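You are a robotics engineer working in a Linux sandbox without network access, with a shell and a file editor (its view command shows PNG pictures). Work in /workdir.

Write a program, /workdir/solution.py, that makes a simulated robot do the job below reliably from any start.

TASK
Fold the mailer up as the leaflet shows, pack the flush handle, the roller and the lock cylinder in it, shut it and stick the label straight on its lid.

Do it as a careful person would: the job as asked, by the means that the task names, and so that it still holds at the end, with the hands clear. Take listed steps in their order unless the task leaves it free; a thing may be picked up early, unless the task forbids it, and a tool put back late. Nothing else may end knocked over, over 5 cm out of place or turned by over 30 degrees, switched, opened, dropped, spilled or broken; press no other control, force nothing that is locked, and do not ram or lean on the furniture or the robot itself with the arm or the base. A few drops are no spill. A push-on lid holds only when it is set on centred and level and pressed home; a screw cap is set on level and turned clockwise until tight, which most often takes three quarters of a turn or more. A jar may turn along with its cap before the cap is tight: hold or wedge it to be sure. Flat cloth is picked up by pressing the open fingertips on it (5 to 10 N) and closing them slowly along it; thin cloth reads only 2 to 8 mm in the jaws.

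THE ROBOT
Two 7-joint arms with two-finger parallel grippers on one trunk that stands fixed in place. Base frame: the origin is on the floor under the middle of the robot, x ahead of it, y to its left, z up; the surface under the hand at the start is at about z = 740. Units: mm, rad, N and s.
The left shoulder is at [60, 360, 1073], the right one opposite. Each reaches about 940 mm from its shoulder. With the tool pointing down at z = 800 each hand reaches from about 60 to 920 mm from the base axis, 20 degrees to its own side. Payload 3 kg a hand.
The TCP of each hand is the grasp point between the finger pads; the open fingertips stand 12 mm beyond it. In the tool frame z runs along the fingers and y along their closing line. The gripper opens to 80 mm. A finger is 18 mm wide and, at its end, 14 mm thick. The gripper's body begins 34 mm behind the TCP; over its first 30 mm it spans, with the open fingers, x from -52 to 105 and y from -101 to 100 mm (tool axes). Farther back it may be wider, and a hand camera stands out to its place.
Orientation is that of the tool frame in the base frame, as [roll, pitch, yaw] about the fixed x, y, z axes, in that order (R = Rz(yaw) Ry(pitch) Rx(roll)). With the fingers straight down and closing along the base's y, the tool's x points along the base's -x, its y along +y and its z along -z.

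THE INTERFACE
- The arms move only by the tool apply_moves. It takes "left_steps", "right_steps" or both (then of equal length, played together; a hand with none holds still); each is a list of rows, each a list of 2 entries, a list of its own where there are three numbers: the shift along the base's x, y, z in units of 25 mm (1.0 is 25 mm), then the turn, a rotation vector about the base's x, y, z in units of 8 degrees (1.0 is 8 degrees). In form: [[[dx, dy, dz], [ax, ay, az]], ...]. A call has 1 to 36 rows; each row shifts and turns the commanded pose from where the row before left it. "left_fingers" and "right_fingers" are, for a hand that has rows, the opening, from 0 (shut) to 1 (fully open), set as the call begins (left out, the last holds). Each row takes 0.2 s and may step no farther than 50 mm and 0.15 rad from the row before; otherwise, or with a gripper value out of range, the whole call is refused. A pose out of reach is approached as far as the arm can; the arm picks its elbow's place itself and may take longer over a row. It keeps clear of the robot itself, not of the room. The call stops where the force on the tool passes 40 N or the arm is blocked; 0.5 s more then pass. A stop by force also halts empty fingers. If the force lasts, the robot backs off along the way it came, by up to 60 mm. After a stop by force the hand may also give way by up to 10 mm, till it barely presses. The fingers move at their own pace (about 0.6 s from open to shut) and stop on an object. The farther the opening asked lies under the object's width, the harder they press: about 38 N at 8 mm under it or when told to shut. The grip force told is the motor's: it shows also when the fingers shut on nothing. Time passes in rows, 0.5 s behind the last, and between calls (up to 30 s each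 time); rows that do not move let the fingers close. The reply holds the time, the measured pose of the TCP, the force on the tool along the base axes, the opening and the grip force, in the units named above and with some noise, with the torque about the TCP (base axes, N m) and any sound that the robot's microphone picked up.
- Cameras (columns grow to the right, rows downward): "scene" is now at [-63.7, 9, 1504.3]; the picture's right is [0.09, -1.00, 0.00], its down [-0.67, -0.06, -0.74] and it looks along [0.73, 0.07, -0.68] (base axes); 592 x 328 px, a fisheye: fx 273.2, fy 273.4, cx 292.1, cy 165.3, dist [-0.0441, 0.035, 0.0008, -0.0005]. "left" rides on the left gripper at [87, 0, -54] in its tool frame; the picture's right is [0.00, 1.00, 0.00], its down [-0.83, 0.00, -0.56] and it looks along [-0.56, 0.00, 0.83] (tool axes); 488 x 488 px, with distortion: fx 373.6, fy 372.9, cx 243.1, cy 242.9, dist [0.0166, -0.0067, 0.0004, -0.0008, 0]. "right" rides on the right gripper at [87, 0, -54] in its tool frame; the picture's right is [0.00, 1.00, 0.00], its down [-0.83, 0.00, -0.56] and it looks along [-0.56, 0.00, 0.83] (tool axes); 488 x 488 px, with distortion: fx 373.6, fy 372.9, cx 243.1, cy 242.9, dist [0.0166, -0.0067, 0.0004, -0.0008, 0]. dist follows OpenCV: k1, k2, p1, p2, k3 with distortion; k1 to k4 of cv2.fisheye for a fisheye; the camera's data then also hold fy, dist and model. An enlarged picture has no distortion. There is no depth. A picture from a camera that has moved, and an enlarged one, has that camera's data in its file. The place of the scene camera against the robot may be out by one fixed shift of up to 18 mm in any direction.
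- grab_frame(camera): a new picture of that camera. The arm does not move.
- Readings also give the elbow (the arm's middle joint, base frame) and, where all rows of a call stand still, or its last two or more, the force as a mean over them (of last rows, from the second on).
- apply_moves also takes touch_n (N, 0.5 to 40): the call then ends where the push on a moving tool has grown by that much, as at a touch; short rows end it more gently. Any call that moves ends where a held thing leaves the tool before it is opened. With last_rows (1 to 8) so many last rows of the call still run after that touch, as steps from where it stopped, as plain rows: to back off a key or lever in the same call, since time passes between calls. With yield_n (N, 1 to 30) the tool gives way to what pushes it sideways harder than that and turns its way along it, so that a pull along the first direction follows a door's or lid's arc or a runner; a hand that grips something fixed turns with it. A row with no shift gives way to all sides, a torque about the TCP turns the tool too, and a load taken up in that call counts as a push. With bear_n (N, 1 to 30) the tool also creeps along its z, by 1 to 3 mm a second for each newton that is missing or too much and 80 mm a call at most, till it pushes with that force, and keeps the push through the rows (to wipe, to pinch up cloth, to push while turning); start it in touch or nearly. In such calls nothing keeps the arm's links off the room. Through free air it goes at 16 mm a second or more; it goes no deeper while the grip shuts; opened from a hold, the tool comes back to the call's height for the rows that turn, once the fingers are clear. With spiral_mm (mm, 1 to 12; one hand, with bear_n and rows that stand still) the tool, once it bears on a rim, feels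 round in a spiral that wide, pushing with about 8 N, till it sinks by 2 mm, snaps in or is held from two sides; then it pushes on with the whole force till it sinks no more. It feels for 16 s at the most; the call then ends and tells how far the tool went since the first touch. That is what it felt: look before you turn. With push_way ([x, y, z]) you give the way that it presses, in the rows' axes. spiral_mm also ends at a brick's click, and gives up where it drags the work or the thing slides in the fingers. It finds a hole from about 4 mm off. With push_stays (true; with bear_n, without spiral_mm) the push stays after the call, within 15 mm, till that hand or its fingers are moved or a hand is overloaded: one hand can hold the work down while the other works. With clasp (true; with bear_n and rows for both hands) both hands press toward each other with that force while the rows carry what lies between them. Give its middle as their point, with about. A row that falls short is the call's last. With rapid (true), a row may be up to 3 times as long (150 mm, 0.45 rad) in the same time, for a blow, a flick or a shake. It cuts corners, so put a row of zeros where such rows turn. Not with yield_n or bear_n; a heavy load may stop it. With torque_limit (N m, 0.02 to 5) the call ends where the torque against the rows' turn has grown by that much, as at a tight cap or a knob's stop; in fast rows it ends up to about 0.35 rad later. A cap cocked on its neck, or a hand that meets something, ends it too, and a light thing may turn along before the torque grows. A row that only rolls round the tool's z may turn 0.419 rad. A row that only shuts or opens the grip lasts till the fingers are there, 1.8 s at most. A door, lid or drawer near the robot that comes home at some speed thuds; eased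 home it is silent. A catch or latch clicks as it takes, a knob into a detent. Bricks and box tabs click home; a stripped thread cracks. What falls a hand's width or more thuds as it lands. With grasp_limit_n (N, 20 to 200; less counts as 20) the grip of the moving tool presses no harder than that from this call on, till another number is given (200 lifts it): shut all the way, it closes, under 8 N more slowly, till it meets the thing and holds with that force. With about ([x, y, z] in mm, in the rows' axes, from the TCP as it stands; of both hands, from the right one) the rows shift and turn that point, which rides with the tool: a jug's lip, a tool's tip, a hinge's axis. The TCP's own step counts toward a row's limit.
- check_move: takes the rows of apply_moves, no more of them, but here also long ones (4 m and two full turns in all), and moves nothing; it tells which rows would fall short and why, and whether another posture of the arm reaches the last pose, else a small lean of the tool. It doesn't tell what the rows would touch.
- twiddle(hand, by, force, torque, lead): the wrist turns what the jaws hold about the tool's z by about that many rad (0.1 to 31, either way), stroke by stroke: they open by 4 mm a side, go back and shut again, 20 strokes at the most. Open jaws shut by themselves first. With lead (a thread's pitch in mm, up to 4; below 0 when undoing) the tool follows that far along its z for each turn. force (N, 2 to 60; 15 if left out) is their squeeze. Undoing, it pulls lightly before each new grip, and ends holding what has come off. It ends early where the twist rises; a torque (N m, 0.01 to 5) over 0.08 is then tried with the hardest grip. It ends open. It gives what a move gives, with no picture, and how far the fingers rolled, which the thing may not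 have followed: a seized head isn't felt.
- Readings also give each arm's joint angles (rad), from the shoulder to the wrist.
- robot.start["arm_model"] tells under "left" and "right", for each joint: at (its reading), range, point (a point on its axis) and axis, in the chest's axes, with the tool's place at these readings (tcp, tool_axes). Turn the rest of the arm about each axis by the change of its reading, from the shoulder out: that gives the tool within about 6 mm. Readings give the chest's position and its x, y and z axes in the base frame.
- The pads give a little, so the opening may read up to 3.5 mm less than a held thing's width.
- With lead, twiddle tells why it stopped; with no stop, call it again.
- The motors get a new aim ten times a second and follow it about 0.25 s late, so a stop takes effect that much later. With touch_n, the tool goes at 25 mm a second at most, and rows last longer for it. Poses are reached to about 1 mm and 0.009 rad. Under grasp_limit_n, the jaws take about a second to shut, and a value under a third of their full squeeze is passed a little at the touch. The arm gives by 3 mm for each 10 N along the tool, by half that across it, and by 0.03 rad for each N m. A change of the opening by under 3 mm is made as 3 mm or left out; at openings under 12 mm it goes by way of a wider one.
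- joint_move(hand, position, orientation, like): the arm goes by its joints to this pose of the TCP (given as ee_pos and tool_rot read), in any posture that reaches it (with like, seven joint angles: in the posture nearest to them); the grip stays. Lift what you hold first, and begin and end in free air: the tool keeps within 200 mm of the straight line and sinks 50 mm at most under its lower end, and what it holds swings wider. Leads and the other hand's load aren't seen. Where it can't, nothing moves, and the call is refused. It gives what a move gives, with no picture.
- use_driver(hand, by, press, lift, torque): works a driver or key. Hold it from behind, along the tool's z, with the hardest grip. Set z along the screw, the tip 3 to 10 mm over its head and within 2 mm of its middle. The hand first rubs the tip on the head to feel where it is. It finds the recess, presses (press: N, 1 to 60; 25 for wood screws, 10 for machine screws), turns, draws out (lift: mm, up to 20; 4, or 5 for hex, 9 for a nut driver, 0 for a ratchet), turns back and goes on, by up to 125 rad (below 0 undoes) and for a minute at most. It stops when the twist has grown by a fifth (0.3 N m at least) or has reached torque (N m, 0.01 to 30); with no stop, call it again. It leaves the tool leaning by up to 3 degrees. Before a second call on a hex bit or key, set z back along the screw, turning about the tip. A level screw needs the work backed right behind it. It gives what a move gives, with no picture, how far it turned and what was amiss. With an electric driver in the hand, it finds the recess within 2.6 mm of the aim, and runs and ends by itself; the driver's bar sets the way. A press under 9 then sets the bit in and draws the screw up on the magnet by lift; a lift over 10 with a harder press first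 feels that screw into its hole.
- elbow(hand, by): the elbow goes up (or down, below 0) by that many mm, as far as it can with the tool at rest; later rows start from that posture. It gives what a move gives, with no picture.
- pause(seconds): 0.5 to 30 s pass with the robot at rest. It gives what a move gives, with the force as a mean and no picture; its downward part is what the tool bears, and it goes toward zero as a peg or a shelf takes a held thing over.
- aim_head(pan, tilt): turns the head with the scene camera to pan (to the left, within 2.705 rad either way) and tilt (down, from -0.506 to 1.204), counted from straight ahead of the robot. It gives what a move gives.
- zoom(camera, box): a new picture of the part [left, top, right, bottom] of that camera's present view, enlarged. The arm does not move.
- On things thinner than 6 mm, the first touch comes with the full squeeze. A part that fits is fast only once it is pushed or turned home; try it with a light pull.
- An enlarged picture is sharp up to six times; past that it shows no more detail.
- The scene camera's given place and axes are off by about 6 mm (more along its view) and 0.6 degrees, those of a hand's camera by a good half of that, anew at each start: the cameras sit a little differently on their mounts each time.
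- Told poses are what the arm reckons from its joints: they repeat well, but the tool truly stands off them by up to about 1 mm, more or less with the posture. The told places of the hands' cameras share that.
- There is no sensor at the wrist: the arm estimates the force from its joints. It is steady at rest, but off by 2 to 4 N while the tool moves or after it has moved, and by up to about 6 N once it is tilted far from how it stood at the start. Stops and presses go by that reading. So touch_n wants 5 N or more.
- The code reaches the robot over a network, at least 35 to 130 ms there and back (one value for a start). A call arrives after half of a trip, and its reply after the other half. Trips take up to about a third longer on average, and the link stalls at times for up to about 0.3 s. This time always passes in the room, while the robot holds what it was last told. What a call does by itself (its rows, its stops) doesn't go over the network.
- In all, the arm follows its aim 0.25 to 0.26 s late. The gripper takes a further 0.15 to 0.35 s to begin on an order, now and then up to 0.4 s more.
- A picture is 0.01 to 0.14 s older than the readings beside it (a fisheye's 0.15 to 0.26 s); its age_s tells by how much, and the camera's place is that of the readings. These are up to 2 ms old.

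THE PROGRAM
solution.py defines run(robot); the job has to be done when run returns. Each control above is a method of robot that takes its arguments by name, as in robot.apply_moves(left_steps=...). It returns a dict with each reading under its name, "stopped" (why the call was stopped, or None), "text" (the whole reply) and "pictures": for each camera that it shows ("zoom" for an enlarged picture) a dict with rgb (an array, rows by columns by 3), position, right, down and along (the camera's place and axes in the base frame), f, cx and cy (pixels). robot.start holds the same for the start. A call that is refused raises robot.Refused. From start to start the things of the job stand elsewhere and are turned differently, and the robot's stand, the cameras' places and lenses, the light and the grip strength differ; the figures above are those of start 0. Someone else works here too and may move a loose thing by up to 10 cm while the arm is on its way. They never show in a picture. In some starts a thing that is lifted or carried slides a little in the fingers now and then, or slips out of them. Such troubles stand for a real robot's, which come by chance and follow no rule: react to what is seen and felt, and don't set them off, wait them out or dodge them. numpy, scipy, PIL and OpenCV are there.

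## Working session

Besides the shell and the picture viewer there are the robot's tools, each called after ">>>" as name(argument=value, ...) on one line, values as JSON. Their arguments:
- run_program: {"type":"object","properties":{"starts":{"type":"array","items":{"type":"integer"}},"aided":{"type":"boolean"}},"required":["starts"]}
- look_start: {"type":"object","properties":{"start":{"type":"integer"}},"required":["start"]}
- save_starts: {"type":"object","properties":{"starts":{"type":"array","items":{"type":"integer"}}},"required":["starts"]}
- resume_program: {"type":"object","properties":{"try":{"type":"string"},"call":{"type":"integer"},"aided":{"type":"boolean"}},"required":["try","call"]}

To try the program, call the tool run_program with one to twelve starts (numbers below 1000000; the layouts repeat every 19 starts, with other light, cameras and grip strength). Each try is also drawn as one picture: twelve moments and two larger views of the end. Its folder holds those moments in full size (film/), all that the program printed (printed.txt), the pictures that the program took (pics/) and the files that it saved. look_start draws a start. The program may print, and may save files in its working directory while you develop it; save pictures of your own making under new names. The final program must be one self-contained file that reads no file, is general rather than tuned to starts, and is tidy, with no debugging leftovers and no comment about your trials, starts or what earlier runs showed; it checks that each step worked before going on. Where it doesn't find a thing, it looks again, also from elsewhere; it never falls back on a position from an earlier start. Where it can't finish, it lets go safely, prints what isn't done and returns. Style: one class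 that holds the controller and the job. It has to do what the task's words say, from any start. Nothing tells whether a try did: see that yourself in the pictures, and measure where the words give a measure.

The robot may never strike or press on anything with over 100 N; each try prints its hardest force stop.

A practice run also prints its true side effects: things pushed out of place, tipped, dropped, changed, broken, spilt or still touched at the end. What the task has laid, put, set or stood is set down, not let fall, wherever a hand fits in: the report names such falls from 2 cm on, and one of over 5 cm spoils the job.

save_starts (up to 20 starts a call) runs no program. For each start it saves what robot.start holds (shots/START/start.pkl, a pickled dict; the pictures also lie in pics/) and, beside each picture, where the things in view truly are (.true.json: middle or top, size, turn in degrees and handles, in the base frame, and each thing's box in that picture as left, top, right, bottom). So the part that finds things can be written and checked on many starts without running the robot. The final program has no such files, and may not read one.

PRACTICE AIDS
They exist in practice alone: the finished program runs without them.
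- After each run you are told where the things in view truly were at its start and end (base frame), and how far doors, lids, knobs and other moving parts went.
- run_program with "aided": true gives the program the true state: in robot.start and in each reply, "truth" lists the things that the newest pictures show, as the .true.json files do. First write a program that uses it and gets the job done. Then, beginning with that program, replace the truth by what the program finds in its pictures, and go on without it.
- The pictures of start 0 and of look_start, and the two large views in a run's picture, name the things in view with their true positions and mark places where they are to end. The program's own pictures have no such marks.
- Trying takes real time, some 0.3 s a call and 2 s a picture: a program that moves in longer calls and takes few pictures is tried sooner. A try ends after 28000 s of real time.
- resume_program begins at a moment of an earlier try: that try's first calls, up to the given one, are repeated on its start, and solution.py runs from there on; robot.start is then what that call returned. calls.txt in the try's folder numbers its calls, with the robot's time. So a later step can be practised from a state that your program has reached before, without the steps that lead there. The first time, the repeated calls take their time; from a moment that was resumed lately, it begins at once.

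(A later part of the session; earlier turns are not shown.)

```bash
cd /workdir && cat src/a_geom.py; cat build.py; cat src/z_dev.py
```

```text
"""Fold a roll-end mailer with two arms, pack it, shut it and label it.

Lengths are in mm and angles in degrees. A pose is a pair (position, rotation) of a
hand's TCP. Unless said otherwise it is given in the mailer's frame: the origin lies on
the table under the middle of the mailer's base, x runs to its right, y toward its lid.
"""
import itertools
import re
from contextlib import suppress
from functools import partial

import cv2
import numpy as np
from scipy.optimize import minimize
from scipy.spatial.transform import Rotation

TABLE = 740.0
CARD = 3.0
WRIST = 207.0
HANDS = ('left', 'right')
SIDE = {'left': -1, 'right': 1}
OTHER = {'left': 'right', 'right': 'left'}


def vec(*values):
    return np.array(values, float)


def sin(angle):
    return np.sin(np.radians(angle))


def cos(angle):
    return np.cos(np.radians(angle))


def wrap(angle, period=360):
    return (angle + period / 2) % period - period / 2


def turn(axis, angle):
    return Rotation.from_euler(axis, angle, degrees=True)


def axes(z, x):
    """The rotation whose z axis is z and whose x axis lies nearest to x."""
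    z = np.array(z, float) / np.linalg.norm(z)
    x = np.array(x, float) - z * np.dot(x, z)
    x /= np.linalg.norm(x)
    return Rotation.from_matrix(np.stack([x, np.cross(z, x), z], 1))


def at(point, rot, spot=(0, 0, 12)):
    """The pose that brings a spot of the tool (its fingertips, if not given) to a point."""
    return np.array(point, float) - rot.apply(np.array(spot, float)), rot


def about(pose, centre, rot):
    centre = np.array(centre, float)
    return centre + rot.apply(pose[0] - centre), rot * pose[1]


def shifted(pose, dx=0.0, dy=0.0, dz=0.0):
    return pose[0] + vec(dx, dy, dz), pose[1]


def back(pose, distance):
    """The pose drawn back along the fingers."""
    return pose[0] - pose[1].apply([0, 0, distance]), pose[1]


def stride(start, end, step, spin):
    """How many steps of at most step mm and spin rad lead from one pose to another."""
    return int(np.ceil(max(1, np.linalg.norm(end[0] - start[0]) / step,
                           (end[1] * start[1].inv()).magnitude() / spin)))


def between(start, end, count):
    """Evenly spaced poses after one pose, up to another."""
    twist = (end[1] * start[1].inv()).as_rotvec()
    return [(start[0] + (end[0] - start[0]) * share, Rotation.from_rotvec(twist * share) * start[1])
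            for share in np.arange(1, count + 1) / count]


def listed(path):
    return path if isinstance(path, list) else [path]


def apart(place, other):
    """How far, at most, the mailer's corners are from where they would be at another place."""
    return np.linalg.norm(place[:2] - other[:2]) + 2 * abs(wrap(place[2] - other[2]))


def corners(low, high):
    return np.array(list(itertools.product(*zip(low, high))), float)


def lattice(low, high, spacing=25):
    """Points that cover a rectangle on the table."""
    xs, ys = (np.linspace(a, b, int((b - a) / spacing) + 2) for a, b in zip(low, high))
    return np.array([(x, y, 0) for x in xs for y in ys])


def mirrored(half):
    return half + [(-x, y) for x, y in reversed(half)]


def blank_panels():
    """name: (parent, a point of its crease, the axis that folds it up, its flat outline)"""
    panels = {
        'base': (None, None, None, mirrored([(108.3, -56.5), (108.3, 56.5)])),
        'front': ('base', (0, -56.5), (-1, 0), mirrored([(104.8, -115.5), (104.8, -56.5)])),
        'back': ('base', (0, 56.5), (1, 0), mirrored([(104.8, 56.5), (104.8, 115.5)])),
        'lid': ('back', (0, 115.5), (1, 0), mirrored([(97, 115.5), (97, 225)])),
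        'tuck': ('lid', (0, 225), (1, 0),
                 mirrored([(91.5, 225), (91, 256), (88, 267), (80, 274.5), (69, 277)])),
    }
    ear = [(104.8, 58.5), (156, 60), (156, 97), (131, 111), (104.8, 113.5)]
    sides = {
        'back ear': ('back', 104.8, ear),
        'front ear': ('front', 104.8, [(x, -y) for x, y in ear]),
        'outer': ('base', 108.3, [(108.3, -57.5), (167.3, -57.5), (167.3, 57.5), (108.3, 57.5)]),
        'top': ('outer', 167.3, [(167.3, -54), (174.2, -54), (174.2, 54), (167.3, 54)]),
        'inner': ('top', 174.2, [(174.2, -53.5), (230.5, -51.5), (230.5, 51.5), (174.2, 53.5)]),
        'wing': ('lid', 97, [(97, 117), (107, 120.5), (120.5, 130), (136, 147.5), (146, 165),
                             (146, 201.5), (97, 216)]),
    }
    for hand, s in SIDE.items():
        for name, (parent, crease, outline) in sides.items():
            parent = parent if parent in panels else f'{hand} {parent}'
            panels[f'{hand} {name}'] = (parent, (s * crease, 0), (0, -s),
                                        [(s * x, y) for x, y in outline])
    return panels


def rim_of(panels, spacing=5.0):
    """Points along the rims of all panels: each one's panel, place, and way outward."""
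    names, points, outs = [], [], []
    for name, (_, _, _, outline) in panels.items():
        outline = np.array(outline, float)
        for start, end in zip(outline, np.roll(outline, -1, 0)):
            length = np.linalg.norm(end - start)
            out = (end - start)[::-1] * (1, -1) / length
            count = max(1, int(length / spacing))
            names += [name] * count
            points += [start + (end - start) * (i + 0.5) / count for i in range(count)]
            outs += [out * np.sign(out @ (start - outline.mean(0)))] * count
    return np.array(names), np.array(points), np.array(outs)


def inside(outline, points, margin=0.0):
    """Whether points lie within a convex outline, by a margin."""
    outline = np.array(outline, float)
    inward = (np.roll(outline, -1, 0) - outline)[:, ::-1] * (1, -1)
    inward /= np.linalg.norm(inward, axis=1, keepdims=True)
    inward *= np.sign(inward[0] @ (outline.mean(0) - outline[0]))
    return (points @ inward.T - (outline * inward).sum(1)).min(1) > margin


PANELS = blank_panels()
CREASES = [name for name in PANELS if name != 'base']
RIM_PANELS, RIM_POINTS, RIM_OUTS = rim_of(PANELS)
RIM_INDEX = np.array([list(PANELS).index(name) for name in RIM_PANELS])
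CUT = ~np.any([inside(panel[3], RIM_POINTS + 0.5 * RIM_OUTS) for panel in PANELS.values()], 0)
BLANK = np.array([(x, y, 0) for panel in PANELS.values() for x, y in panel[3]])


def hinged(frame, crease, axis, angle):
    """A frame (rotation matrix, shift) turned about a level line through a point of its own."""
    cross = np.array([[0, 0, axis[1]], [0, 0, -axis[0]], [-axis[1], axis[0], 0]], float)
    rot, crease = np.eye(3) + sin(angle) * cross + (1 - cos(angle)) * cross @ cross, vec(*crease, 0)
    return frame[0] @ rot, frame[1] + frame[0] @ (crease - rot @ crease)


def panel_frames(state):
    """The frames that take each flat panel to its place in the base frame.

    The lid's weight can tilt the base up about the back wall's crease, so that wall's
    angle counts from the table.
    """
    c, s = cos(state['yaw']), sin(state['yaw'])
    level = np.array([[c, -s, 0], [s, c, 0], [0, 0, 1]]), vec(state['x'], state['y'], TABLE + CARD / 2)
    frames = {'base': hinged(level, *PANELS['back'][1:3], -state['tilt'])}
    for name in CREASES:
        parent, crease, axis, _ = PANELS[name]
        frames[name] = hinged(level if name == 'back' else frames[parent], crease, axis, state[name])
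    return frames


def panel_points(frames, name, points, face=0):
    """Points of a flat panel in the base frame; face is 1 inside, -1 outside, 0 between."""
    rot, shift = frames[name]
    return np.array(points, float) @ rot[:, :2].T + shift + rot[:, 2] * face * CARD / 2


def rim_points(frames, face=0, offsets=0.0):
    """All points of the panels' rims in the base frame, maybe offset within their panels."""
    rots, shifts = (np.array(values)[RIM_INDEX] for values in zip(*(frames[name] for name in PANELS)))
    flat = np.column_stack([RIM_POINTS + offsets, np.broadcast_to(face * CARD / 2, len(RIM_POINTS))])
    return np.einsum('nij,nj->ni', rots, flat) + shifts


def hand_boxes(opening):
    """Boxes (low corner, high corner) in the tool frame that hold a hand, fingers first."""
    boxes = []
    for s in (-1, 1):
        for thick, z0, z1 in ((14, -7, 12), (24, -34, -7)):
            y0, y1 = sorted((s * opening / 2, s * (opening / 2 + thick)))
            boxes.append(((-10, y0, z0), (10, y1, z1)))
    return boxes + [((-22, -101, -66), (22, 101, -34)), ((-32, -101, -100), (32, 101, -48)),
                    ((-52, -18, -86), (-28, 18, -42)), ((28, -15, -85), (112, 15, -42)),
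                    ((-50, -50, -230), (50, 50, -100))]


def project(camera, points):
    """Pixel and depth of points of the base frame."""
    local = (np.asarray(points, float) - camera['position']) @ camera['axes']
    depth = local[..., 2]
    a, b = (local[..., i] / np.maximum(depth, 1e-3) for i in (0, 1))
    square = a * a + b * b
    if camera.get('model') == 'fisheye':
        radius = np.sqrt(square) + 1e-12
        angle = np.arctan(radius)
        gain = angle * np.polyval([*camera['dist'][::-1], 1], angle ** 2) / radius
        a, b = a * gain, b * gain
    elif camera.get('dist') is not None:
        k1, k2, p1, p2, k3 = camera['dist']
        gain = np.polyval([k3, k2, k1, 1], np.minimum(square, 1.5))
        a, b = (a * gain + 2 * p1 * a * b + p2 * (square + 2 * a * a),
                b * gain + 2 * p2 * a * b + p1 * (square + 2 * b * b))
    return np.stack([camera['f'] * a + camera['cx'],
                     camera.get('fy', camera['f']) * b + camera['cy']], -1), depth


def homography(view):
    """The matrix that takes a direction to its pixel in a picture without distortion."""
    return np.array([[view['f'], 0, view['cx']], [0, view['f'], view['cy']], [0, 0, 1]]) @ view['axes'].T


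def sample(image, pixels, outside=0.0):
    """An image's values at an array (rows, columns, 2) of pixels."""
    pixels = np.clip(pixels, -1e4, 1e4).astype(np.float32)
    return cv2.remap(image, pixels[..., 0], pixels[..., 1], cv2.INTER_LINEAR,
                     borderValue=(outside,) * 4)


def fill(mask, pixels, convex=False):
    """Paint a polygon, or the hull of some pixels, into a mask."""
    pixels = np.round(np.clip(pixels, -1e4, 1e4) * 16).astype(np.int32)
    cv2.fillPoly(mask, [cv2.convexHull(pixels) if convex else pixels], 1, shift=4)


def chroma(rgb, blur=0.8):
    """Redness and yellowness, which shadows hardly change, and the log of the brightness."""
    log = np.log(cv2.GaussianBlur(rgb.astype(np.float32), (0, 0), blur) + 4)
    return np.stack([log[..., 0] - log[..., 1], log[..., 1] - log[..., 2], log[..., 1]], -1)


def over(values, level, softness=0.1):
    """How far some values lie over a level, from 0 to 1."""
    return np.clip(0.5 + (values - level) / (2 * softness), 0, 1).astype(np.float32)


BALL = np.array([v / np.linalg.norm(v) for v in itertools.product((-1, 0, 1), repeat=3) if any(v)])
CARD_TINT = vec(0.12, 0.125)
CELL = 4.0
MAP = np.stack(np.meshgrid(np.arange(120, 960, CELL), np.arange(-760, 560, CELL), indexing='ij'), -1)
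ACROSS = axes([0, 0, -1], [0, -1, 0])
ALONG = {hand: axes([0, 0, -1], [s, 0, 0]) for hand, s in SIDE.items()}
NEUTRAL = axes([0, 0, -1], [-1, 0, 0])
# joint angles of a parked arm: with the elbow up, out by 55, 75 and 35 degrees, in by 15 and 25
POSTURES = (vec(0, -0.2, 0, 2.6, 0, 0.8, 0), vec(-1.86, 0.95, 1.82, 2.52, -1.01, 1.2, 0.63),
            vec(-1.76, 1.28, 1.81, 2.5, -1.21, 1.48, 0.75), vec(-2.01, 0.63, 1.91, 2.56, -0.74, 0.97, 0.45),
            vec(2.24, 0.35, -2.33, 2.59, 0.34, 0.83, -0.35), vec(1.99, 0.48, -2.08, 2.57, 0.54, 0.89, -0.5))
ITEMS = {'flush handle': (110, 32, 17), 'roller': (82, 23, 17), 'lock cylinder': (60, 32, 14)}
# width in the jaws, whether it is taken by its length, how far from its middle
GRIPS = {'flush handle': (32, False, 20), 'roller': (23, False, 0), 'lock cylinder': (60, True, 0)}
# in the tray: the fingertips' place, the hand's turn, how far the jaws part, a last shift
BERTHS = {'flush handle': ((-53, 8, 25.5), turn('x', 12) * ALONG['left'], 6.4, 0),
          'roller': ((60, 0, 19), ACROSS, 11, 9),
          'lock cylinder': ((-20, -28, 19), ACROSS, 8, 0)}
# a flap's length, where along it it is pushed, how far it is bent, the jaws' opening,
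# how far the hand tilts at the end and how far it leans from the start
FLAPS = {'inner': (55.8, 0, 172, 20, 0, 0), 'back ear': (51.2, 76, 143, 40, 15, 22)}
CAMERA_PLACE, CAMERA_VIEW = vec(87, 0, -54), vec(-0.56, 0, 0.83)
HAND_HULL = np.concatenate([corners(*box) for box in hand_boxes(80)])
HAND_POINTS = np.concatenate([lattice((-32, -101), (32, 101)), lattice((-52, -18), (112, 18))])
BLANK_POINTS = np.array([(x, y, 0) for x, y in RIM_POINTS[::4]] + list(BLANK))
WORK_LANES = lattice((-305, -60), (305, 148))
SQUEEZE_LANES = np.concatenate([lattice((-365, -34), (365, 34)), lattice((-282, -112), (282, 128))])
PIVOT = vec(0, 40, 0)
FRONT_CREASE, BACK_CREASE, LID_CREASE = vec(0, -56.5, 1.5), vec(0, 56.5, 1.5), vec(0, 56.5, 60.5)
LABEL = (76, 90)
LABEL_HEIGHT = 75.0
LABEL_END = 30.0  # the stiff part at its near end
# ways to hold the label: how far the hand is swung round to the right, and its camera's side
HOLDS = ((0, 1), (20, 1), (0, -1), (25, -1), (45, -1))


def item_extent(name):
    """Half the length and width that an item may take up, the roller's wheels included."""
    return vec(49, 20) if name == 'roller' else vec(*ITEMS[name][:2]) / 2


class Trouble(Exception):
    """A step did not go as it should."""
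import sys,glob,base64,zlib,pickle
# build.py [run ckname] | build.py final
core=''.join(open(f).read() for f in sorted(glob.glob('/workdir/src/[a-g]_*.py')))
if sys.argv[1:]==['final']: s=core
else:
    ck=''
    if len(sys.argv)>2:
        f=glob.glob('/workdir/runs/%s/ck_%s.pkl'%(sys.argv[1],sys.argv[2]))[0]
        ck=base64.b64encode(zlib.compress(open(f,'rb').read())).decode(); print(f,'call',pickle.load(open(f,'rb'))['n'])
    s=core+open('/workdir/src/z_dev.py').read()+'\nVERBOSE = False\n'+open('/workdir/exp.py').read()+'\nCHECKPOINT = %r\n'%ck
compile(s,'solution.py','exec'); open('/workdir/solution.py','w').write(s)


import pickle, base64, zlib, time, traceback
np.set_printoptions(precision=1, suppress=True, linewidth=200)


LOG = open('calls.pkl', 'wb'); SEEN = open('seen.pkl', 'wb'); OUT = open('log.txt', 'w'); say = print
def print(*a, **k):
    say(*a, **k, file=OUT, flush=True)
    if a and str(a[0]).startswith(('Trouble', 'Not done')): say(' '.join(map(str, a))[:110])


class Counter:
    def __init__(s, robot, n): s._r = robot; s.n = n; s.truth = {}; s.start = robot.start; s.Refused = robot.Refused; s.upd(robot.start)
    def upd(s, r):
        s.fresh = {t['name']: t for t in r.get('truth') or []}; s.truth.update(s.fresh)
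    def __getattr__(s, name):
        def call(**k):
            s.n += 1
            try: r = getattr(s._r, name)(**k)
            except s.Refused as e: print('  [%d] REFUSED' % s.n, name, str(e)[:160]); raise
            if name in ('zoom', 'grab_frame'): s.upd(r)
            elif name != 'check_move': pickle.dump((s.n, name, k, {a: b for a, b in r.items() if a not in ('pictures', 'truth', 'arm_model')}, where()), LOG); LOG.flush()
            if name == 'check_move': s.check = ' '.join('%s: %s' % (h, str(r.get(h + ' hand would fall short'))[:110]) for h in HANDS if r.get(h + ' hand would fall short'))
            return r
        return call


def where(frames=None):
    names = [f for f in (frames or traceback.extract_stack()) if f.name not in ('move', 'run', 'call', 'take', 'where', 'script', 'attempt', '<module>', '<lambda>', 'st', 'act') and f.filename == where.__code__.co_filename]
    return ' < '.join('%s:%d' % (f.name, f.lineno) for f in names[::-1][:4])
def true_name(n): return 'mailer ' + {'front': 'front wall', 'back': 'back wall', 'tuck': 'tuck flap'}.get(n, n.replace('wing', 'lid wing').replace('outer', 'outer wall').replace('inner', 'inner wall').replace('top', 'wall top'))
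def short(n): return n.replace('left ', 'L').replace('right ', 'R').replace('front ear', 'fe').replace('back ear', 'be')


class Dev(MailerJob):
    KEEP = ('state', 'aim', 'table_tint', 'table_light', 'items', 'overview', 'label', 'edge', 'table', 'room', 'head_room', 'off_way', 'origin', 'heading', 'work', 'shown', 'backdrop', 'locked', 'fetched', 'taken', 'hold')
    shown = {}

    def force(s, h): return s.heading.inv().apply(s.reading[h + '_force'])

    def st(s, tag, end='\n'):
        print('  [%d] %s' % (s.robot.n, tag), ' | '.join('%s p%s e%s F%s o%.1f q%s' % (h[0], s.to_work(s.measured(h))[0].round(), s.heading.inv().apply(s.measured(h)[0] - s.aim[h][0]), s.force(h).round(), s.opening(h), s.joints(h)) for h in HANDS if not s.parked(h)), end=end)

    def take(s, r):
        super().take(r)
        if r['stopped']: s.st('STOP ' + r['stopped'][:90] + ' @ ' + where() + '\n       ')
        for l in r['text'].splitlines():
            if 'short' in l or 'reach' in l: print('  [%d] !' % s.robot.n, l[:200], where())
        if 'heard' in r['text']: print('  [%d]' % s.robot.n, [l for l in r['text'].splitlines() if 'heard' in l][0][:60], where())

    def move(s, paths=None, *a, **k):
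        ok = super().move(paths, *a, **k)
        lag = max(np.linalg.norm(s.measured(h)[0] - s.aim[h][0]) for h in HANDS)
        if lag > 14 or VERBOSE: s.st('lag ' + where())
        for h in HANDS:
            if paths and h in paths:
                e = s.follow(h, s.joints(h), [s.measured(h)])[1]
                if e < 0.45: print('  [%d] ease %s %.2f' % (s.robot.n, h, e), s.joints(h), where())
        return ok

    def park_in(s, h, posture):
        super().park_in(h, posture)
        print('  [%d] posture %s %d off %.2f' % (s.robot.n, h, [p is posture for p in POSTURES].index(True), np.abs(s.joints(h) - s.parked_joints(h, posture)).max()))

    def suit(s, h, path):
        r = super().suit(h, path); e = s.ease(h, path)
        if e < 0.7 or not r: print('  [%d] suit %s %.2f' % (s.robot.n, h, e), r, s.to_base(path[0])[0].round(), where())
        return r

    def can_reach(s, p):
        ok = super().can_reach(p)
        if not ok: print('  [%d] unreachable' % s.robot.n, s.robot.check)
        return ok

    def true_state(s, T=None):
        T = T or s.robot.fresh; out = {n: T[true_name(n)]['now'] for n in CREASES if true_name(n) in T}
        if 'mailer' in T: out.update(x=T['mailer']['centre'][0], y=T['mailer']['centre'][1], yaw=T['mailer']['yaw'], tilt=T['mailer']['tilt'])
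        return out

    def picture(s, camera, around=None):
        s.view = super().picture(camera, around); s.view['n'] = s.robot.n
        pickle.dump(dict(view={k: v for k, v in s.view.items() if k not in ('rgb', 'chroma', 'hidden')}, state=dict(s.state), truth=s.robot.fresh, where=where(), items=dict(s.items), locked=set(s.locked), label=s.label,
                         reading={k: v for k, v in s.reading.items() if k not in ('pictures', 'truth', 'arm_model')}, tint=s.table_tint, light=s.table_light), SEEN); SEEN.flush()
        return s.view

    def ang(s, tag='', cams=('scene',)):
        t = {}
        for c in cams: s.robot.grab_frame(camera=c); t.update(s.true_state())
        loc = s.to_work((vec(t['x'], t['y'], TABLE), NEUTRAL))[0][:2] if 'x' in t else ''
        print('  [%d] %s true:' % (s.robot.n, tag), loc, t.get('yaw'), t.get('tilt'), ' '.join('%s=%d' % (short(n), round(t[n])) for n in CREASES if n in t and abs(t[n] - s.shown.get(n, 0)) > 1.5))
        s.shown = {**s.shown, **t}

    def measure(s, views, changed=()):
        s.share = super().measure(views, changed); return s.share

    def look(s, changed=(), more=()):
        before = dict(s.state); T = dict(s.robot.fresh) if more else {}
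        try: super().look(changed, more)
        finally:
            t = s.true_state({**T, **s.robot.fresh})
            if not t:
                print('  [%d] look %.2f' % (s.robot.n, s.share), s.mailer_place(), ' '.join('%s=%d' % (short(n), round(s.state[n])) for n in CREASES if abs(s.state[n] - s.shown.get(n, 0)) > 2.5)); s.shown = dict(s.state)
            else:
                d = [wrap(s.state[k] - t[k]) for k in ('x', 'y', 'yaw')] if 'x' in t else []
                print('  [%d] look %.2f moved%s err%s' % (s.robot.n, s.share, vec(*[wrap(t.get(k, s.state[k]) - before[k]) for k in ('x', 'y', 'yaw')]), np.array(d)), 'tilt%d' % t['tilt'] if t.get('tilt') else '',
                      ' '.join('%s=%d(%+d)' % (short(n), round(t[n]), round(s.state[n] - t[n])) for n in CREASES if n in t and (n in changed or abs(t[n] - s.shown.get(n, 0)) > 3.5 or abs(s.state[n] - t[n]) > 6)))
                s.shown = {**s.shown, **t}

    def unmoved(s):
        r = super().unmoved()
        if not r: print('  [%d] NOT unmoved' % s.robot.n, s.mailer_place(), [s.true_state().get(k) for k in ('x', 'y', 'yaw')], where())
        return r

    def locate(s, name):
        r = super().locate(name); t = s.robot.truth.get(name)
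        if t and (VERBOSE or r > 4 or np.linalg.norm(s.items[name][:2] - t['centre'][:2]) > 7):
            print('  [%d] locate' % s.robot.n, name, s.items[name], 'changed %.0f' % r, 'err', s.items[name][:2] - t['centre'][:2], '%.0f' % wrap(s.items[name][2] - t['yaw'], 180))
        return r

    def in_tray(s, name):
        r = super().in_tray(name); t = s.robot.fresh.get(name)
        print('  [%d] in_tray' % s.robot.n, name, r, t and (s.to_work((vec(*t['centre']), ACROSS))[0], t['tilt'], round(wrap(t['yaw'] - s.state['yaw'], 180))))
        return r

    def find_label(s, view, height, allowed=1):
        r = super().find_label(view, height, allowed); t = s.robot.fresh.get('label')
        print('  [%d] label' % s.robot.n, height, r, t and (s.to_work((vec(*t['centre']), ACROSS))[0] if height < 70 else t['centre'], t['yaw'], t['tilt'], 'rel %.0f' % wrap(t['yaw'] - s.true_state().get('yaw', 0))), 'mine %.1f' % wrap(r[2] - s.state['yaw']) if r is not None else '')
        return r

    def lay_label(s): print('  hold', s.hold); super().lay_label()

    def cages(s, way):
        r = super().cages(way); print('  cages', len(way), r[:2]); return r

    def plan_places(s):
        way, work = super().plan_places(); print('  edge', s.edge, 'start', way[0], 'stage', way[-1], 'work', work, len(way)); return way, work

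    def spare_place(s, name, lean):
        s.spot = super().spare_place(name, lean); print('  [%d] aside' % s.robot.n, name, s.items[name], s.spot, lean); return s.spot

    def save(s, name):
        d = {k: getattr(s, k) for k in s.KEEP if hasattr(s, k)}
        if d.get('overview'): d['overview'] = {**{k: v for k, v in d['overview'].items() if k not in ('chroma', 'card', 'hidden', 'dark')}, 'rgb': np.zeros(d['overview']['rgb'].shape, np.uint8)}
        d.update(n=s.robot.n, arms=s.arms, chest=s.chest, step=name)
        pickle.dump(d, open('ck_%s.pkl' % name, 'wb'))

    def attempt(s, name, action, goals):
        i = [n for n, _, _ in MailerJob.steps(s)].index(name)
        s.save('%02d' % i); print('%02d %s @%d t=%.0f cpu=%.0f' % (i, name, s.robot.n, s.reading['time'], time.process_time()))
        def act():
            try: action()
            except Trouble as e:
                print('  [%d] raised at' % s.robot.n, where(traceback.extract_tb(e.__traceback__))); raise
        return super().attempt(name, act, goals)

    def steps(s): return super().steps()[int(getattr(s, 'step', 0)):LAST + 1]


def run(robot):
    d = pickle.loads(zlib.decompress(base64.b64decode(CHECKPOINT))) if CHECKPOINT else {'n': 0}
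    c = Counter(robot, d.pop('n'))
    if 'arms' in d: c.start = {**c.start, 'arm_model': d['arms']}
    job = Dev(c); job.__dict__.update(d)
    script(job)
    job.save('%02d' % (LAST + 1)); print('end @%d t=%.0f' % (job.robot.n, job.reading['time']))


def trace(j, cams=('scene',)):
    mv = j.move
    def move(*a, **k):
        ok = mv(*a, **k); j.st('m', ''); j.ang('', cams); return ok
    j.move = move


LAST = 99
def script(j): j.run()
```

```bash
cd /workdir && ls runs | tail -8; tail -20 runs/107*/printed.txt; cat runs/107*/log.txt | cut -c1-220; python3 g4.py 103 098; cat g4.py
```

```text
103_start2501
103_start2502
103_start2504
103_start2506
103_start2507
105_start2502
106_start1974
107_start1974
Traceback (most recent call last):
  File "solution.py", line 2184, in run
    script(job)
    ~~~~~~^^^^^
  File "solution.py", line 2203, in script
    j.travel({'right': way})
    ~~~~~~~~^^^^^^^^^^^^^^^^
  File "solution.py", line 562, in travel
    self.move({hand: self.route(hand, self.now(hand), listed(path)[0]) for hand, path in paths.items()}, jaws)
    ~~~~~~~~~^^^^^^^^^^^^^^^^^^^^^^^^^^^^^^^^^^^^^^^^^^^^^^^^^^^^^^^^^^^^^^^^^^^^^^^^^^^^^^^^^^^^^^^^^^^^^^^^^
  File "solution.py", line 2072, in move
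    ok = super().move(paths, *a, **k)
  File "solution.py", line 503, in move
    raise Trouble(self.reading['stopped'] or 'a hand fell short of its way')
<run_path>.Trouble: a hand fell short of its way
  [507] label 75.0 [ 479.6 -426.3  287.8] ([480.0, -429.0, 815.0], -72.0, 0, 'rel -72') mine 24.0
  [511] label 75.0 [ 482.2 -430.1  287.8] ([480.0, -429.0, 815.0], -72.0, 0, 'rel -72') mine 24.0
  [520] REFUSED joint_move it found no way there; nothing moved
  [521] REFUSED joint_move it found no way there; nothing moved
  [522] REFUSED joint_move it found no way there; nothing moved
  [523] REFUSED joint_move it found no way there; nothing moved
  [525] REFUSED joint_move it found no way there; nothing moved
  [527] REFUSED joint_move it found no way there; nothing moved
  [528] REFUSED joint_move it found no way there; nothing moved
  [529] REFUSED joint_move it found no way there; nothing moved
  [529] posture right 5 off 3.93
  [530] unreachable right: row 5, 6, 7, 8, 9, 10, 11, 12, 13 (row 5: joint 6 at its end (1 is at the shoulder); short by 26.0 mm and 0.10
  [531] REFUSED joint_move it found no way there; nothing moved
  [532] REFUSED joint_move it found no way there; nothing moved
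  [533] REFUSED joint_move it found no way there; nothing moved
  [534] REFUSED joint_move it found no way there; nothing moved
  [536] REFUSED joint_move it found no way there; nothing moved
  [538] REFUSED joint_move it found no way there; nothing moved
  [539] REFUSED joint_move it found no way there; nothing moved
  [540] REFUSED joint_move it found no way there; nothing moved
  [540] posture right 4 off 4.19
  [541] unreachable right: row 5, 6, 7, 8, 9, 10, 11, 12, 13 (row 5: joint 6 at its end (1 is at the shoulder); short by 26.0 mm and 0.10
  [542] REFUSED joint_move it found no way there; nothing moved
  [543] REFUSED joint_move it found no way there; nothing moved
  [544] REFUSED joint_move it found no way there; nothing moved
  [545] REFUSED joint_move it found no way there; nothing moved
  [547] REFUSED joint_move it found no way there; nothing moved
  [549] REFUSED joint_move it found no way there; nothing moved
  [550] REFUSED joint_move it found no way there; nothing moved
  [551] REFUSED joint_move it found no way there; nothing moved
  [551] posture right 0 off 1.92
  [552] unreachable right: row 5, 6, 7, 8, 9, 10, 11, 12, 13 (row 5: joint 6 at its end (1 is at the shoulder); short by 26.0 mm and 0.10
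  [553] REFUSED joint_move it found no way there; nothing moved
  [554] REFUSED joint_move it found no way there; nothing moved
  [555] REFUSED joint_move it found no way there; nothing moved
  [556] REFUSED joint_move it found no way there; nothing moved
  [558] REFUSED joint_move it found no way there; nothing moved
  [560] REFUSED joint_move it found no way there; nothing moved
  [561] REFUSED joint_move it found no way there; nothing moved
  [562] REFUSED joint_move it found no way there; nothing moved
  [562] posture right 5 off 3.93
  [563] unreachable right: row 5, 6, 7, 8, 9, 10, 11, 12, 13 (row 5: joint 6 at its end (1 is at the shoulder); short by 35.0 mm and 0.14
  [563] suit right -11.51 False [397. -45. 921.] suit:2087 < travel:561
  [564] ! right hand out of reach, approached as far as the arm can: row 17 (row 17: joint 6 at its end (1 is at the shoulder); short by 29.0 mm and 0.122 rad) travel:562
098_start1819 21 held right 0 -> 2 refused 3 off 0.05
098_start191 21 held right 1 -> 5 refused 4 off 3.91
098_start191 21 held right 5 -> 0 refused 1 off 0.01
098_start1974 21 held right 3 -> 5 refused 4 off 2.02
103_start2490 14  left 2 -> 0 refused 1 off 0.02
103_start2490 21 held right 1 -> 5 refused 5 off 0.04
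103_start2495 11  right 0 -> 2 refused 1 off 0.05
103_start2506 21 held right 3 -> 5 refused 8 off 3.93
103_start2506 21 held right 5 -> 4 refused 8 off 4.19
103_start2506 21 held right 4 -> 0 refused 1 off 0.01
(False, 0, 0) 7 0 | (False, 0, 1) 87 0 | (False, 0, 2) 19 1 | (False, 0, 4) 2 0 | (False, 0, 5) 3 0 | (False, 1, 0) 34 0 | (False, 1, 1) 13 0 | (False, 1, 2) 30 0 | (False, 1, 3) 7 0 | (False, 1, 4) 3 0 | (False, 1, 5) 18 0 | (False, 2, 0) 42 1 | (False, 2, 1) 7 0 | (False, 2, 2) 26 0 | (False, 2, 3) 1 0 | (False, 2, 4) 4 0 | (False, 2, 5) 2 0 | (False, 3, 1) 1 0 | (False, 3, 2) 5 0 | (False, 4, 0) 2 0 | (False, 4, 1) 3 0 | (False, 4, 2) 2 0 | (False, 4, 3) 1 0 | (False, 4, 4) 1 0 | (False, 4, 5) 1 0 | (False, 5, 0) 4 0 | (False, 5, 1) 10 0 | (False, 5, 2) 7 0 | (False, 5, 3) 1 0 | (False, 5, 5) 2 0 | (True, 0, 2) 1 3 | (True, 1, 5) 2 9 | (True, 2, 3) 1 0 | (True, 3, 2) 3 0 | (True, 3, 5) 2 12 | (True, 4, 0) 1 1 | (True, 5, 0) 4 1 | (True, 5, 4) 1 8 | (True, 5, 5) 6 0 | import glob,re,sys,collections
T=collections.Counter()
for d in sorted(sum((glob.glob('runs/%s_start*'%r) for r in sys.argv[1:]),[])):
    step=None; held=False; ref=0; last={'left':0,'right':0}
    for l in open(d+'/log.txt'):
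        if re.match(r'\d\d ',l): step=l[:2]; held=False
        if l.startswith('  hold'): held=True
        if 'REFUSED joint' in l: ref+=1
        m=re.search(r'posture (\w+) (\d) off ([\d.]+)',l)
        if m:
            T[(held,last[m[1]],int(m[2]),'n')]+=1; T[(held,last[m[1]],int(m[2]),'ref')]+=ref
            if ref or float(m[3])>.5: print(d[5:],step,'held' if held else '',m[1],last[m[1]],'->',m[2],'refused',ref,'off',m[3])
            ref=0; last[m[1]]=int(m[2])
for k in sorted(k for k in T if k[3]=='n'): print(k[:3],T[k],T[k[:3]+('ref',)],end=' | ')
```

```bash
cd /workdir && cat src/f_fold.py
```

```text
    # ---- folding the tray

    def pinch(self, hand, path, opening=36, distance=70):
        """Come at a panel along the fingers and shut them on it, at the first pose of a path."""
        path = listed(path)
        self.approach({hand: [back(path[0], distance), *path]}, {hand: opening})
        self.move({hand: path[0]}, step=20)
        self.move(jaws={hand: 0}, wait=2)
        self.check_grip(hand)

    def check_grip(self, *hands):
        if not all(0.8 < self.opening(hand) < 9 for hand in hands):
            raise Trouble('the card is not in the fingers')

    def overbend(self, hand, there, home, hold, opening=36, distance=70):
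        """Pinch a panel, bend it too far, hold it so for some rows, and lead it to where it rests."""
        self.pinch(hand, there + home, opening, distance)
        self.move({hand: there[1:]}, wait=hold)
        self.check_grip(hand)
        self.move({hand: home}, wait=1)
        self.let_go(hand, 28, distance)

    def raise_flap(self, hand, name):
        """Bend up one of two opposite flaps.

        The back of a finger presses on the flap's edge and lifts it by friction, while the other
        hand stems against the push: at the other flap's edge, or holding it if it stands already.
        Once the flap stays a little off the table, the finger goes under it for the rest.
        """
        length, y, top, opening, last_tilt, lean = FLAPS[name]
        crease, other = PANELS[f'right {name}'][1][0], OTHER[hand]
        lean_rot = turn('x', -lean) * ACROSS
        flat = self.state[f'{other} {name}'] < 45

        def finger(side, x, z, tilt=0):
            s = SIDE[side]
            return at((s * x, y, z + 4), turn('y', s * tilt) * lean_rot,
                      (-5 * np.sign(lean), s * (opening / 2 + 14), 8))

        def overlap(angle):
            return np.interp(angle, (0, 20, 33, 45, 60, 90), (4.2, 3.9, 3.4, 2.3, 1.5, 1))

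        def arc(angle):
            if angle < 90:
                return finger(hand, crease + length * cos(angle) + 1.5 * sin(angle) - overlap(angle),
                              max(length * sin(angle) - np.interp(angle, (45, 60), (8, 11)), 0.7))
            return finger(hand, crease + (length - 12) * cos(angle) + 1.5 * sin(angle) - 1,
                          1.5 + (length - 12) * sin(angle) - 1.5 * cos(angle), min(angle - 90, last_tilt))

        def strut(angle):
            return finger(hand, crease + (length - 4.2) * cos(angle), 0.7 + (length - 4.2) * sin(angle))

        def brace(by):
            if flat:
                return finger(other, crease + length - by, 0.7)
            return at((SIDE[other] * (crease - by), y + 2, 14), lean_rot)

        start = np.clip(self.state[f'{hand} {name}'], 10, 75)
        near = shifted(arc(start), SIDE[hand] * 12)
        paths = {hand: [shifted(near, dz=11), near, arc(45), arc(top)],
                 other: [shifted(brace(-8), dz=11) if flat else back(brace(0), 60), brace(0)]}
        self.approach(paths, {hand: opening, other: opening if flat else 36})
        self.move({hand: near, other: brace(-7 * flat)}, step=3 if flat else 12)
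        if not flat:
            self.move(jaws={other: 0}, wait=2)
            self.check_grip(other)
        if start < 12:
            self.move({hand: strut(0), other: brace(4.2)}, step=3, wait=1)
            self.move({hand: [strut(angle) for angle in (8, 16, 24, 32)]}, step=4, wait=1)
            self.move({hand: [shifted(near, dz=22), near], other: brace(0)}, step=6)
        for angles, step, wait in (((10,), 3, 1), ((20, 26, 33, 39, 45, 52, 60, 75, 90), 4, 0),
                                   (np.linspace(90, top, 8)[1:], 8, 50), (np.linspace(top, 100, 5)[1:], 12, 0)):
            angles = np.maximum(angles, start)
            self.move({hand: [arc(angle) for angle in angles], other: [brace(overlap(angle)) for angle in angles]},
                      step=step, wait=wait)
        self.state.update({f'{hand} {name}': 88, **({f'{hand} top': 6} if name == 'inner' else {})})
        self.move({hand: [finger(hand, crease + 12, length), finger(hand, crease + 20, 100)]}, step=12)
        self.let_go(other, max(opening, 24), 70)

    def rock_forward(self):
        """Carry the blank to its place by the inner walls, and press it down on its front wall.

        It is stood on that wall's edge, so that the push goes through the fingers and doesn't
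        twist it in them. As it rises it is moved away from the trunk, which would cramp the wrists.
        """
        start, bent = self.mailer_place(), max(self.state['front'], 0)
        work = vec(*self.work[:2], start[2] + wrap(self.work[2] - start[2]))

        def grips(tilt=0.0, slope=0.0, lift=0.0, place=work):
            share = np.interp(tilt, (20, 70), (0, 1))
            shift = (share * np.clip(work[1], -40, 40), share * (max(510, self.edge + 122) - work[0]) - 59 * (1 - cos(slope)),
                     59 * sin(slope) - 1.5 * (1 - cos(slope)) + lift)
            poses = [shifted(about((vec(s * 175.5, 25, 42), turn('x', -52) * ACROSS), FRONT_CREASE, turn('x', tilt)), *shift)
                     for s in SIDE.values()]
            return [self.seen_from(place, pose) for pose in poses]

        def paths(pairs):
            return dict(zip(HANDS, map(list, zip(*pairs))))

        carry = [grips(lift=4, place=place) for place in np.linspace(start, work, 5)]
        rise = [grips(tilt, max(tilt - bent, 0), 7) for tilt in np.linspace(0, 72, 10)[1:]]
        press = [grips(*angles, -0.5) for angles in np.linspace((72, 72 - bent), (85, 0), 13)]
        home = [grips(tilt, 0, -min(0.5, tilt / 40)) for tilt in np.linspace(85, 0, 18)[1:]]
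        above = [back(pose, 45) for pose in grips(place=start)]
        self.approach(paths([above, *carry, *rise, *press, *home]), dict.fromkeys(HANDS, 36))
        self.move(paths([grips(place=start)]), step=20)
        self.move(jaws=dict.fromkeys(HANDS, 0), wait=2)
        self.check_grip(*HANDS)
        self.move(paths(carry), step=20, spin=0.05)
        self.state.update(x=work[0], y=work[1], yaw=wrap(work[2]))
        self.move(paths(rise), step=25)
        self.move(paths(press), step=6, wait=50)
        self.state['front'] = 47
        self.move(paths(home), step=15, wait=1)
        self.move(jaws=dict.fromkeys(HANDS, 30), wait=2, loose=True)
        self.move(paths([grips(lift=70)]), step=20)

    def far_hand(self):
        """The hand whose arm is less cramped at the mailer's front."""
        return 'left' if self.state['y'] < 0 else 'right'

    def bend_front_wall(self):
        """Pinch the front wall by its top edge and bend it inward as far as the hand can go."""
        hand = self.far_hand()
        x = -SIDE[hand] * np.clip(100 - abs(self.state['y']), 30, 70)

        def pose(angle):
            up = vec(0, -cos(angle), sin(angle))
            return at(FRONT_CREASE + (x, 0, 0) + 40.5 * up, axes(-up, (SIDE[hand], 0, 0)))

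        self.overbend(hand, [pose(angle) for angle in np.linspace(max(self.state['front'], 55), 126, 12)],
                      [pose(angle) for angle in np.linspace(126, 76, 8)[1:]], 120, distance=35)
        self.state['front'] = 74

    def hold_handle(self, hand):
        """Hold the blank down by an inner wall, in a posture that also suits rolling that side up."""
        s = SIDE[hand]
        grip = about((vec(s * 175.5, 0, 42), ACROSS), (s * 175.2, 0, 2), turn('y', s * 12))
        self.pinch(hand, [about(grip, BACK_CREASE, turn('x', -self.state['tilt'])),
                          (vec(s * 150, -8, 50), turn('y', s * 38) * ACROSS), (vec(s * 104, -8, 36), ACROSS)], 44, 60)
        self.move({hand: grip}, step=8)
        self.state.update({f'{hand} inner': 72, 'back': self.state['back'] + self.state['tilt'], 'tilt': 0})

    def hold_front(self, hand, x=68, z=50, lean=30):
        self.pinch(hand, (vec(SIDE[hand] * x, -57.5, z), turn('y', SIDE[hand] * lean) * ALONG[hand]), 30, 60)

    @staticmethod
    def on_ear(hand, end, wall, ear, height, out, slant, dz=0.0):
        """A pinch on an ear (end -1: front, 1: back) while its wall and it stand at these angles."""
        s = SIDE[hand]
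        up, inward = vec(0, end * cos(wall), sin(wall)), vec(0, -end * sin(wall), cos(wall))
        along = cos(ear) * vec(s, 0, 0) + sin(ear) * inward
        return (vec(s * 104.8, end * 56.5, 1.5 + dz) + height * up + out * along,
                axes(-cos(slant) * up - sin(slant) * along, cos(slant) * along - sin(slant) * up))

    def crank_front_wall(self):
        """Turn a front ear outward, and use it as a crank to overbend the front wall."""
        hand = self.far_hand()
        start = min(self.state['front'] + 16, 88), self.state[f'{hand} front ear']

        def pose(wall, ear):
            return self.on_ear(hand, -1, wall, ear, 44, 37, 16, -1.0 * (wall > 90))

        way = [(92, -20), (95, -45), (99, -70), *((wall, -96) for wall in np.linspace(105, 145, 8))]
        self.hold_handle(OTHER[hand])
        self.overbend(hand, [pose(*angles) for angles in [start] + way],
                      [pose(*angles) for angles in way[-2::-1] + [(87, 0), (87, 20), (87, 0)]], 80, 46, 35)
        self.state.update({'front': 84, f'{hand} front ear': 0})
        self.let_go(OTHER[hand], 44, 60)

    def fold_front_ear(self, hand):
        s, wall = SIDE[hand], self.state['front']
        up, inward = vec(0, -cos(wall), sin(wall)), vec(0, sin(wall), cos(wall))

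        def pose(angle):
            along = cos(angle) * vec(s, 0, 0) + sin(angle) * inward
            return at(FRONT_CREASE + (s * 104.8, 0, 0) + 39 * along + 27 * up, axes(-up, along))

        self.hold_handle(OTHER[hand])
        self.overbend(hand, [pose(angle) for angle in np.linspace(self.state[f'{hand} front ear'], 138, 20)],
                      [pose(angle) for angle in np.linspace(138, 80, 9)[1:]], 60, distance=50)
        self.state[f'{hand} front ear'] = 80
        self.let_go(OTHER[hand], 44, 60)

    def raise_back_wall(self):
        """Lift the back wall by its left ear, in two grips; the left hand then holds it upright."""
        def first(wall):
            return self.on_ear('left', 1, wall, self.state['left back ear'], 27, 38, 44, -min(1.5, wall / 13))

        def second(share):
            wall, ear = (self.state[name] + (goal - self.state[name]) * share
                         for name, goal in (('back', 90), ('left back ear', 68)))
            return self.on_ear('left', 1, wall, ear, 35, 43, 10, -5 * min(1, 3 * share))

        if self.state['back'] < 18:
            self.overbend('left', [first(wall) for wall in np.linspace(max(self.state['back'], 0), 61, 9)],
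                          [first(wall) for wall in np.linspace(61, 34, 5)[1:]], 40)
            self.state['back'] = 26
            self.park('left')
            self.look(('back',))
        path = [second(share) for share in np.linspace(0, 1, 9)]
        self.pinch('left', path, 36, 35)
        self.move({'left': path[1:]}, wait=2)
        self.check_grip('left')
        self.state.update({'back': 90, 'left back ear': 68})

    def lift_outer_wall(self, hand):
        """With the inner wall in hand, bend the outer wall up so that a finger fits under it."""
        s = SIDE[hand]

        def pose(wall, handle, pull=0.0):
            x = 108.3 + 59 * cos(wall) + 6.9 * cos(wall + 6) + 40.5 * cos(handle) - pull
            z = 1.5 + 59 * sin(wall) + 6.9 * sin(wall + 6) + 40.5 * sin(handle)
            return vec(s * x, 0, z), turn('y', s * (90 - handle)) * ACROSS

        self.move({hand: [pose(wall, 78 + 0.48 * wall, min(2, wall / 7.5))
                          for wall in np.linspace(0, 50, 9)[1:]]}, wait=20)
        self.check_grip(hand)
        self.move({hand: [pose(wall, 102) for wall in np.linspace(50, 27, 4)[1:]]})
        self.let_go(hand, 50, 60)
        self.state[f'{hand} outer'] = 25

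    def roll_side(self, hand):
        """Push the outer wall upright and squeeze the inner one down over the ears; returns whether it clicked.

        The tabs land on the base beside their slots. Shut jaws draw them past the slots, and
        as the jaws part under a firm push, they drop in.
        """
        s = SIDE[hand]

        def pose(x, z, tilt, opening):
            return at((s * x, -8, z), turn('y', s * tilt) * ACROSS, (0, -s * opening / 2, 12))

        def under(wall):
            if wall < 52:
                return pose(103.7 + 66 * cos(wall), 66 * sin(wall) - 7.6, 38, 80)
            radius = 56 - (wall - 52) / 7.6
            return pose(108.3 + radius * cos(wall) + 1.5 * sin(wall), 1.5 + radius * sin(wall) - 1.5 * cos(wall), 38, 80)

        start = pose(182, 11, 38, 80)
        above = back(shifted(start, dz=10), 70)
        if self.parked(hand):
            self.travel({hand: [above, start, pose(110, 24, 0, 12)]}, {hand: 80})
        self.move({hand: above}, {hand: 80})
        self.move({hand: [back(shifted(start, dz=5), 20), start]}, step=15)
        self.move({hand: [under(wall) for wall in np.linspace(27, 90, 12)]}, step=8)
        self.move({hand: pose(110.8, 52, 38, 44)}, {hand: 44}, step=6, wait=2, loose=True)
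        self.move({hand: [pose(110.8, 52, 15, 44), pose(110.8, 46, 0, 44)]}, step=6, spin=0.08, loose=True)
        self.clicks = 0
        self.state.update({f'{hand} outer': 50, f'{hand} top': 40})
        for opening, z in ((37, 38), (30, 31), (23, 27), (17, 25), (12, 24)):
            self.move({hand: pose(110.3, z, 0, opening)}, {hand: opening}, wait=2, strict=False, loose=True)
        for push, opening in ((20, 12), (30, 13), *((15, 0), (30, 0), (30, 13)) * 6):
            if self.clicks < 2:
                self.take(self.robot.apply_moves(**{hand + '_steps': [[[0] * 3] * 2] * 10, hand + '_fingers': opening / 80},
                                                 bear_n=push, push_stays=True))
        self.settle(hand)
        if self.clicks:
            self.locked |= {'tilt', 'front', 'back', *(f'{hand} {name}' for name in ('outer', 'top', 'inner', 'front ear', 'back ear'))}
            self.state.update(dict.fromkeys(self.locked, 89.5), tilt=0)
        self.move({hand: shifted(self.now(hand), dz=8)}, {hand: 24}, wait=2, strict=False)
        self.move({hand: shifted(self.now(hand), dz=65)}, step=20, strict=False)
        self.settle(hand)
        return self.clicks > 0

    def lock_side(self, hand):
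        if not any(self.roll_side(hand) for _ in range(3)):
            raise Trouble(f'the {hand} wall did not click home')

    def fold_right_side(self):
        flat = self.state['right outer'] < 15
        if flat:
            self.hold_handle('right')
        else:
            self.hold_front('right', 55, 58, 10)
        self.raise_back_wall()
        if flat:
            self.lift_outer_wall('right')
        else:
            self.let_go('right', 24)
            self.park('right')
        self.lock_side('right')
        self.let_go('left', 30, 60)
        self.state['left back ear'] = 80

    def fold_left_side(self):
        self.hold_front('right')
        if self.state['left outer'] < 15:
            self.hold_handle('left')
            self.lift_outer_wall('left')
        self.lock_side('left')
        self.let_go('right', 24)
        self.move({'left': (vec(-160, -8, 150), turn('y', -20) * ACROSS)})
```

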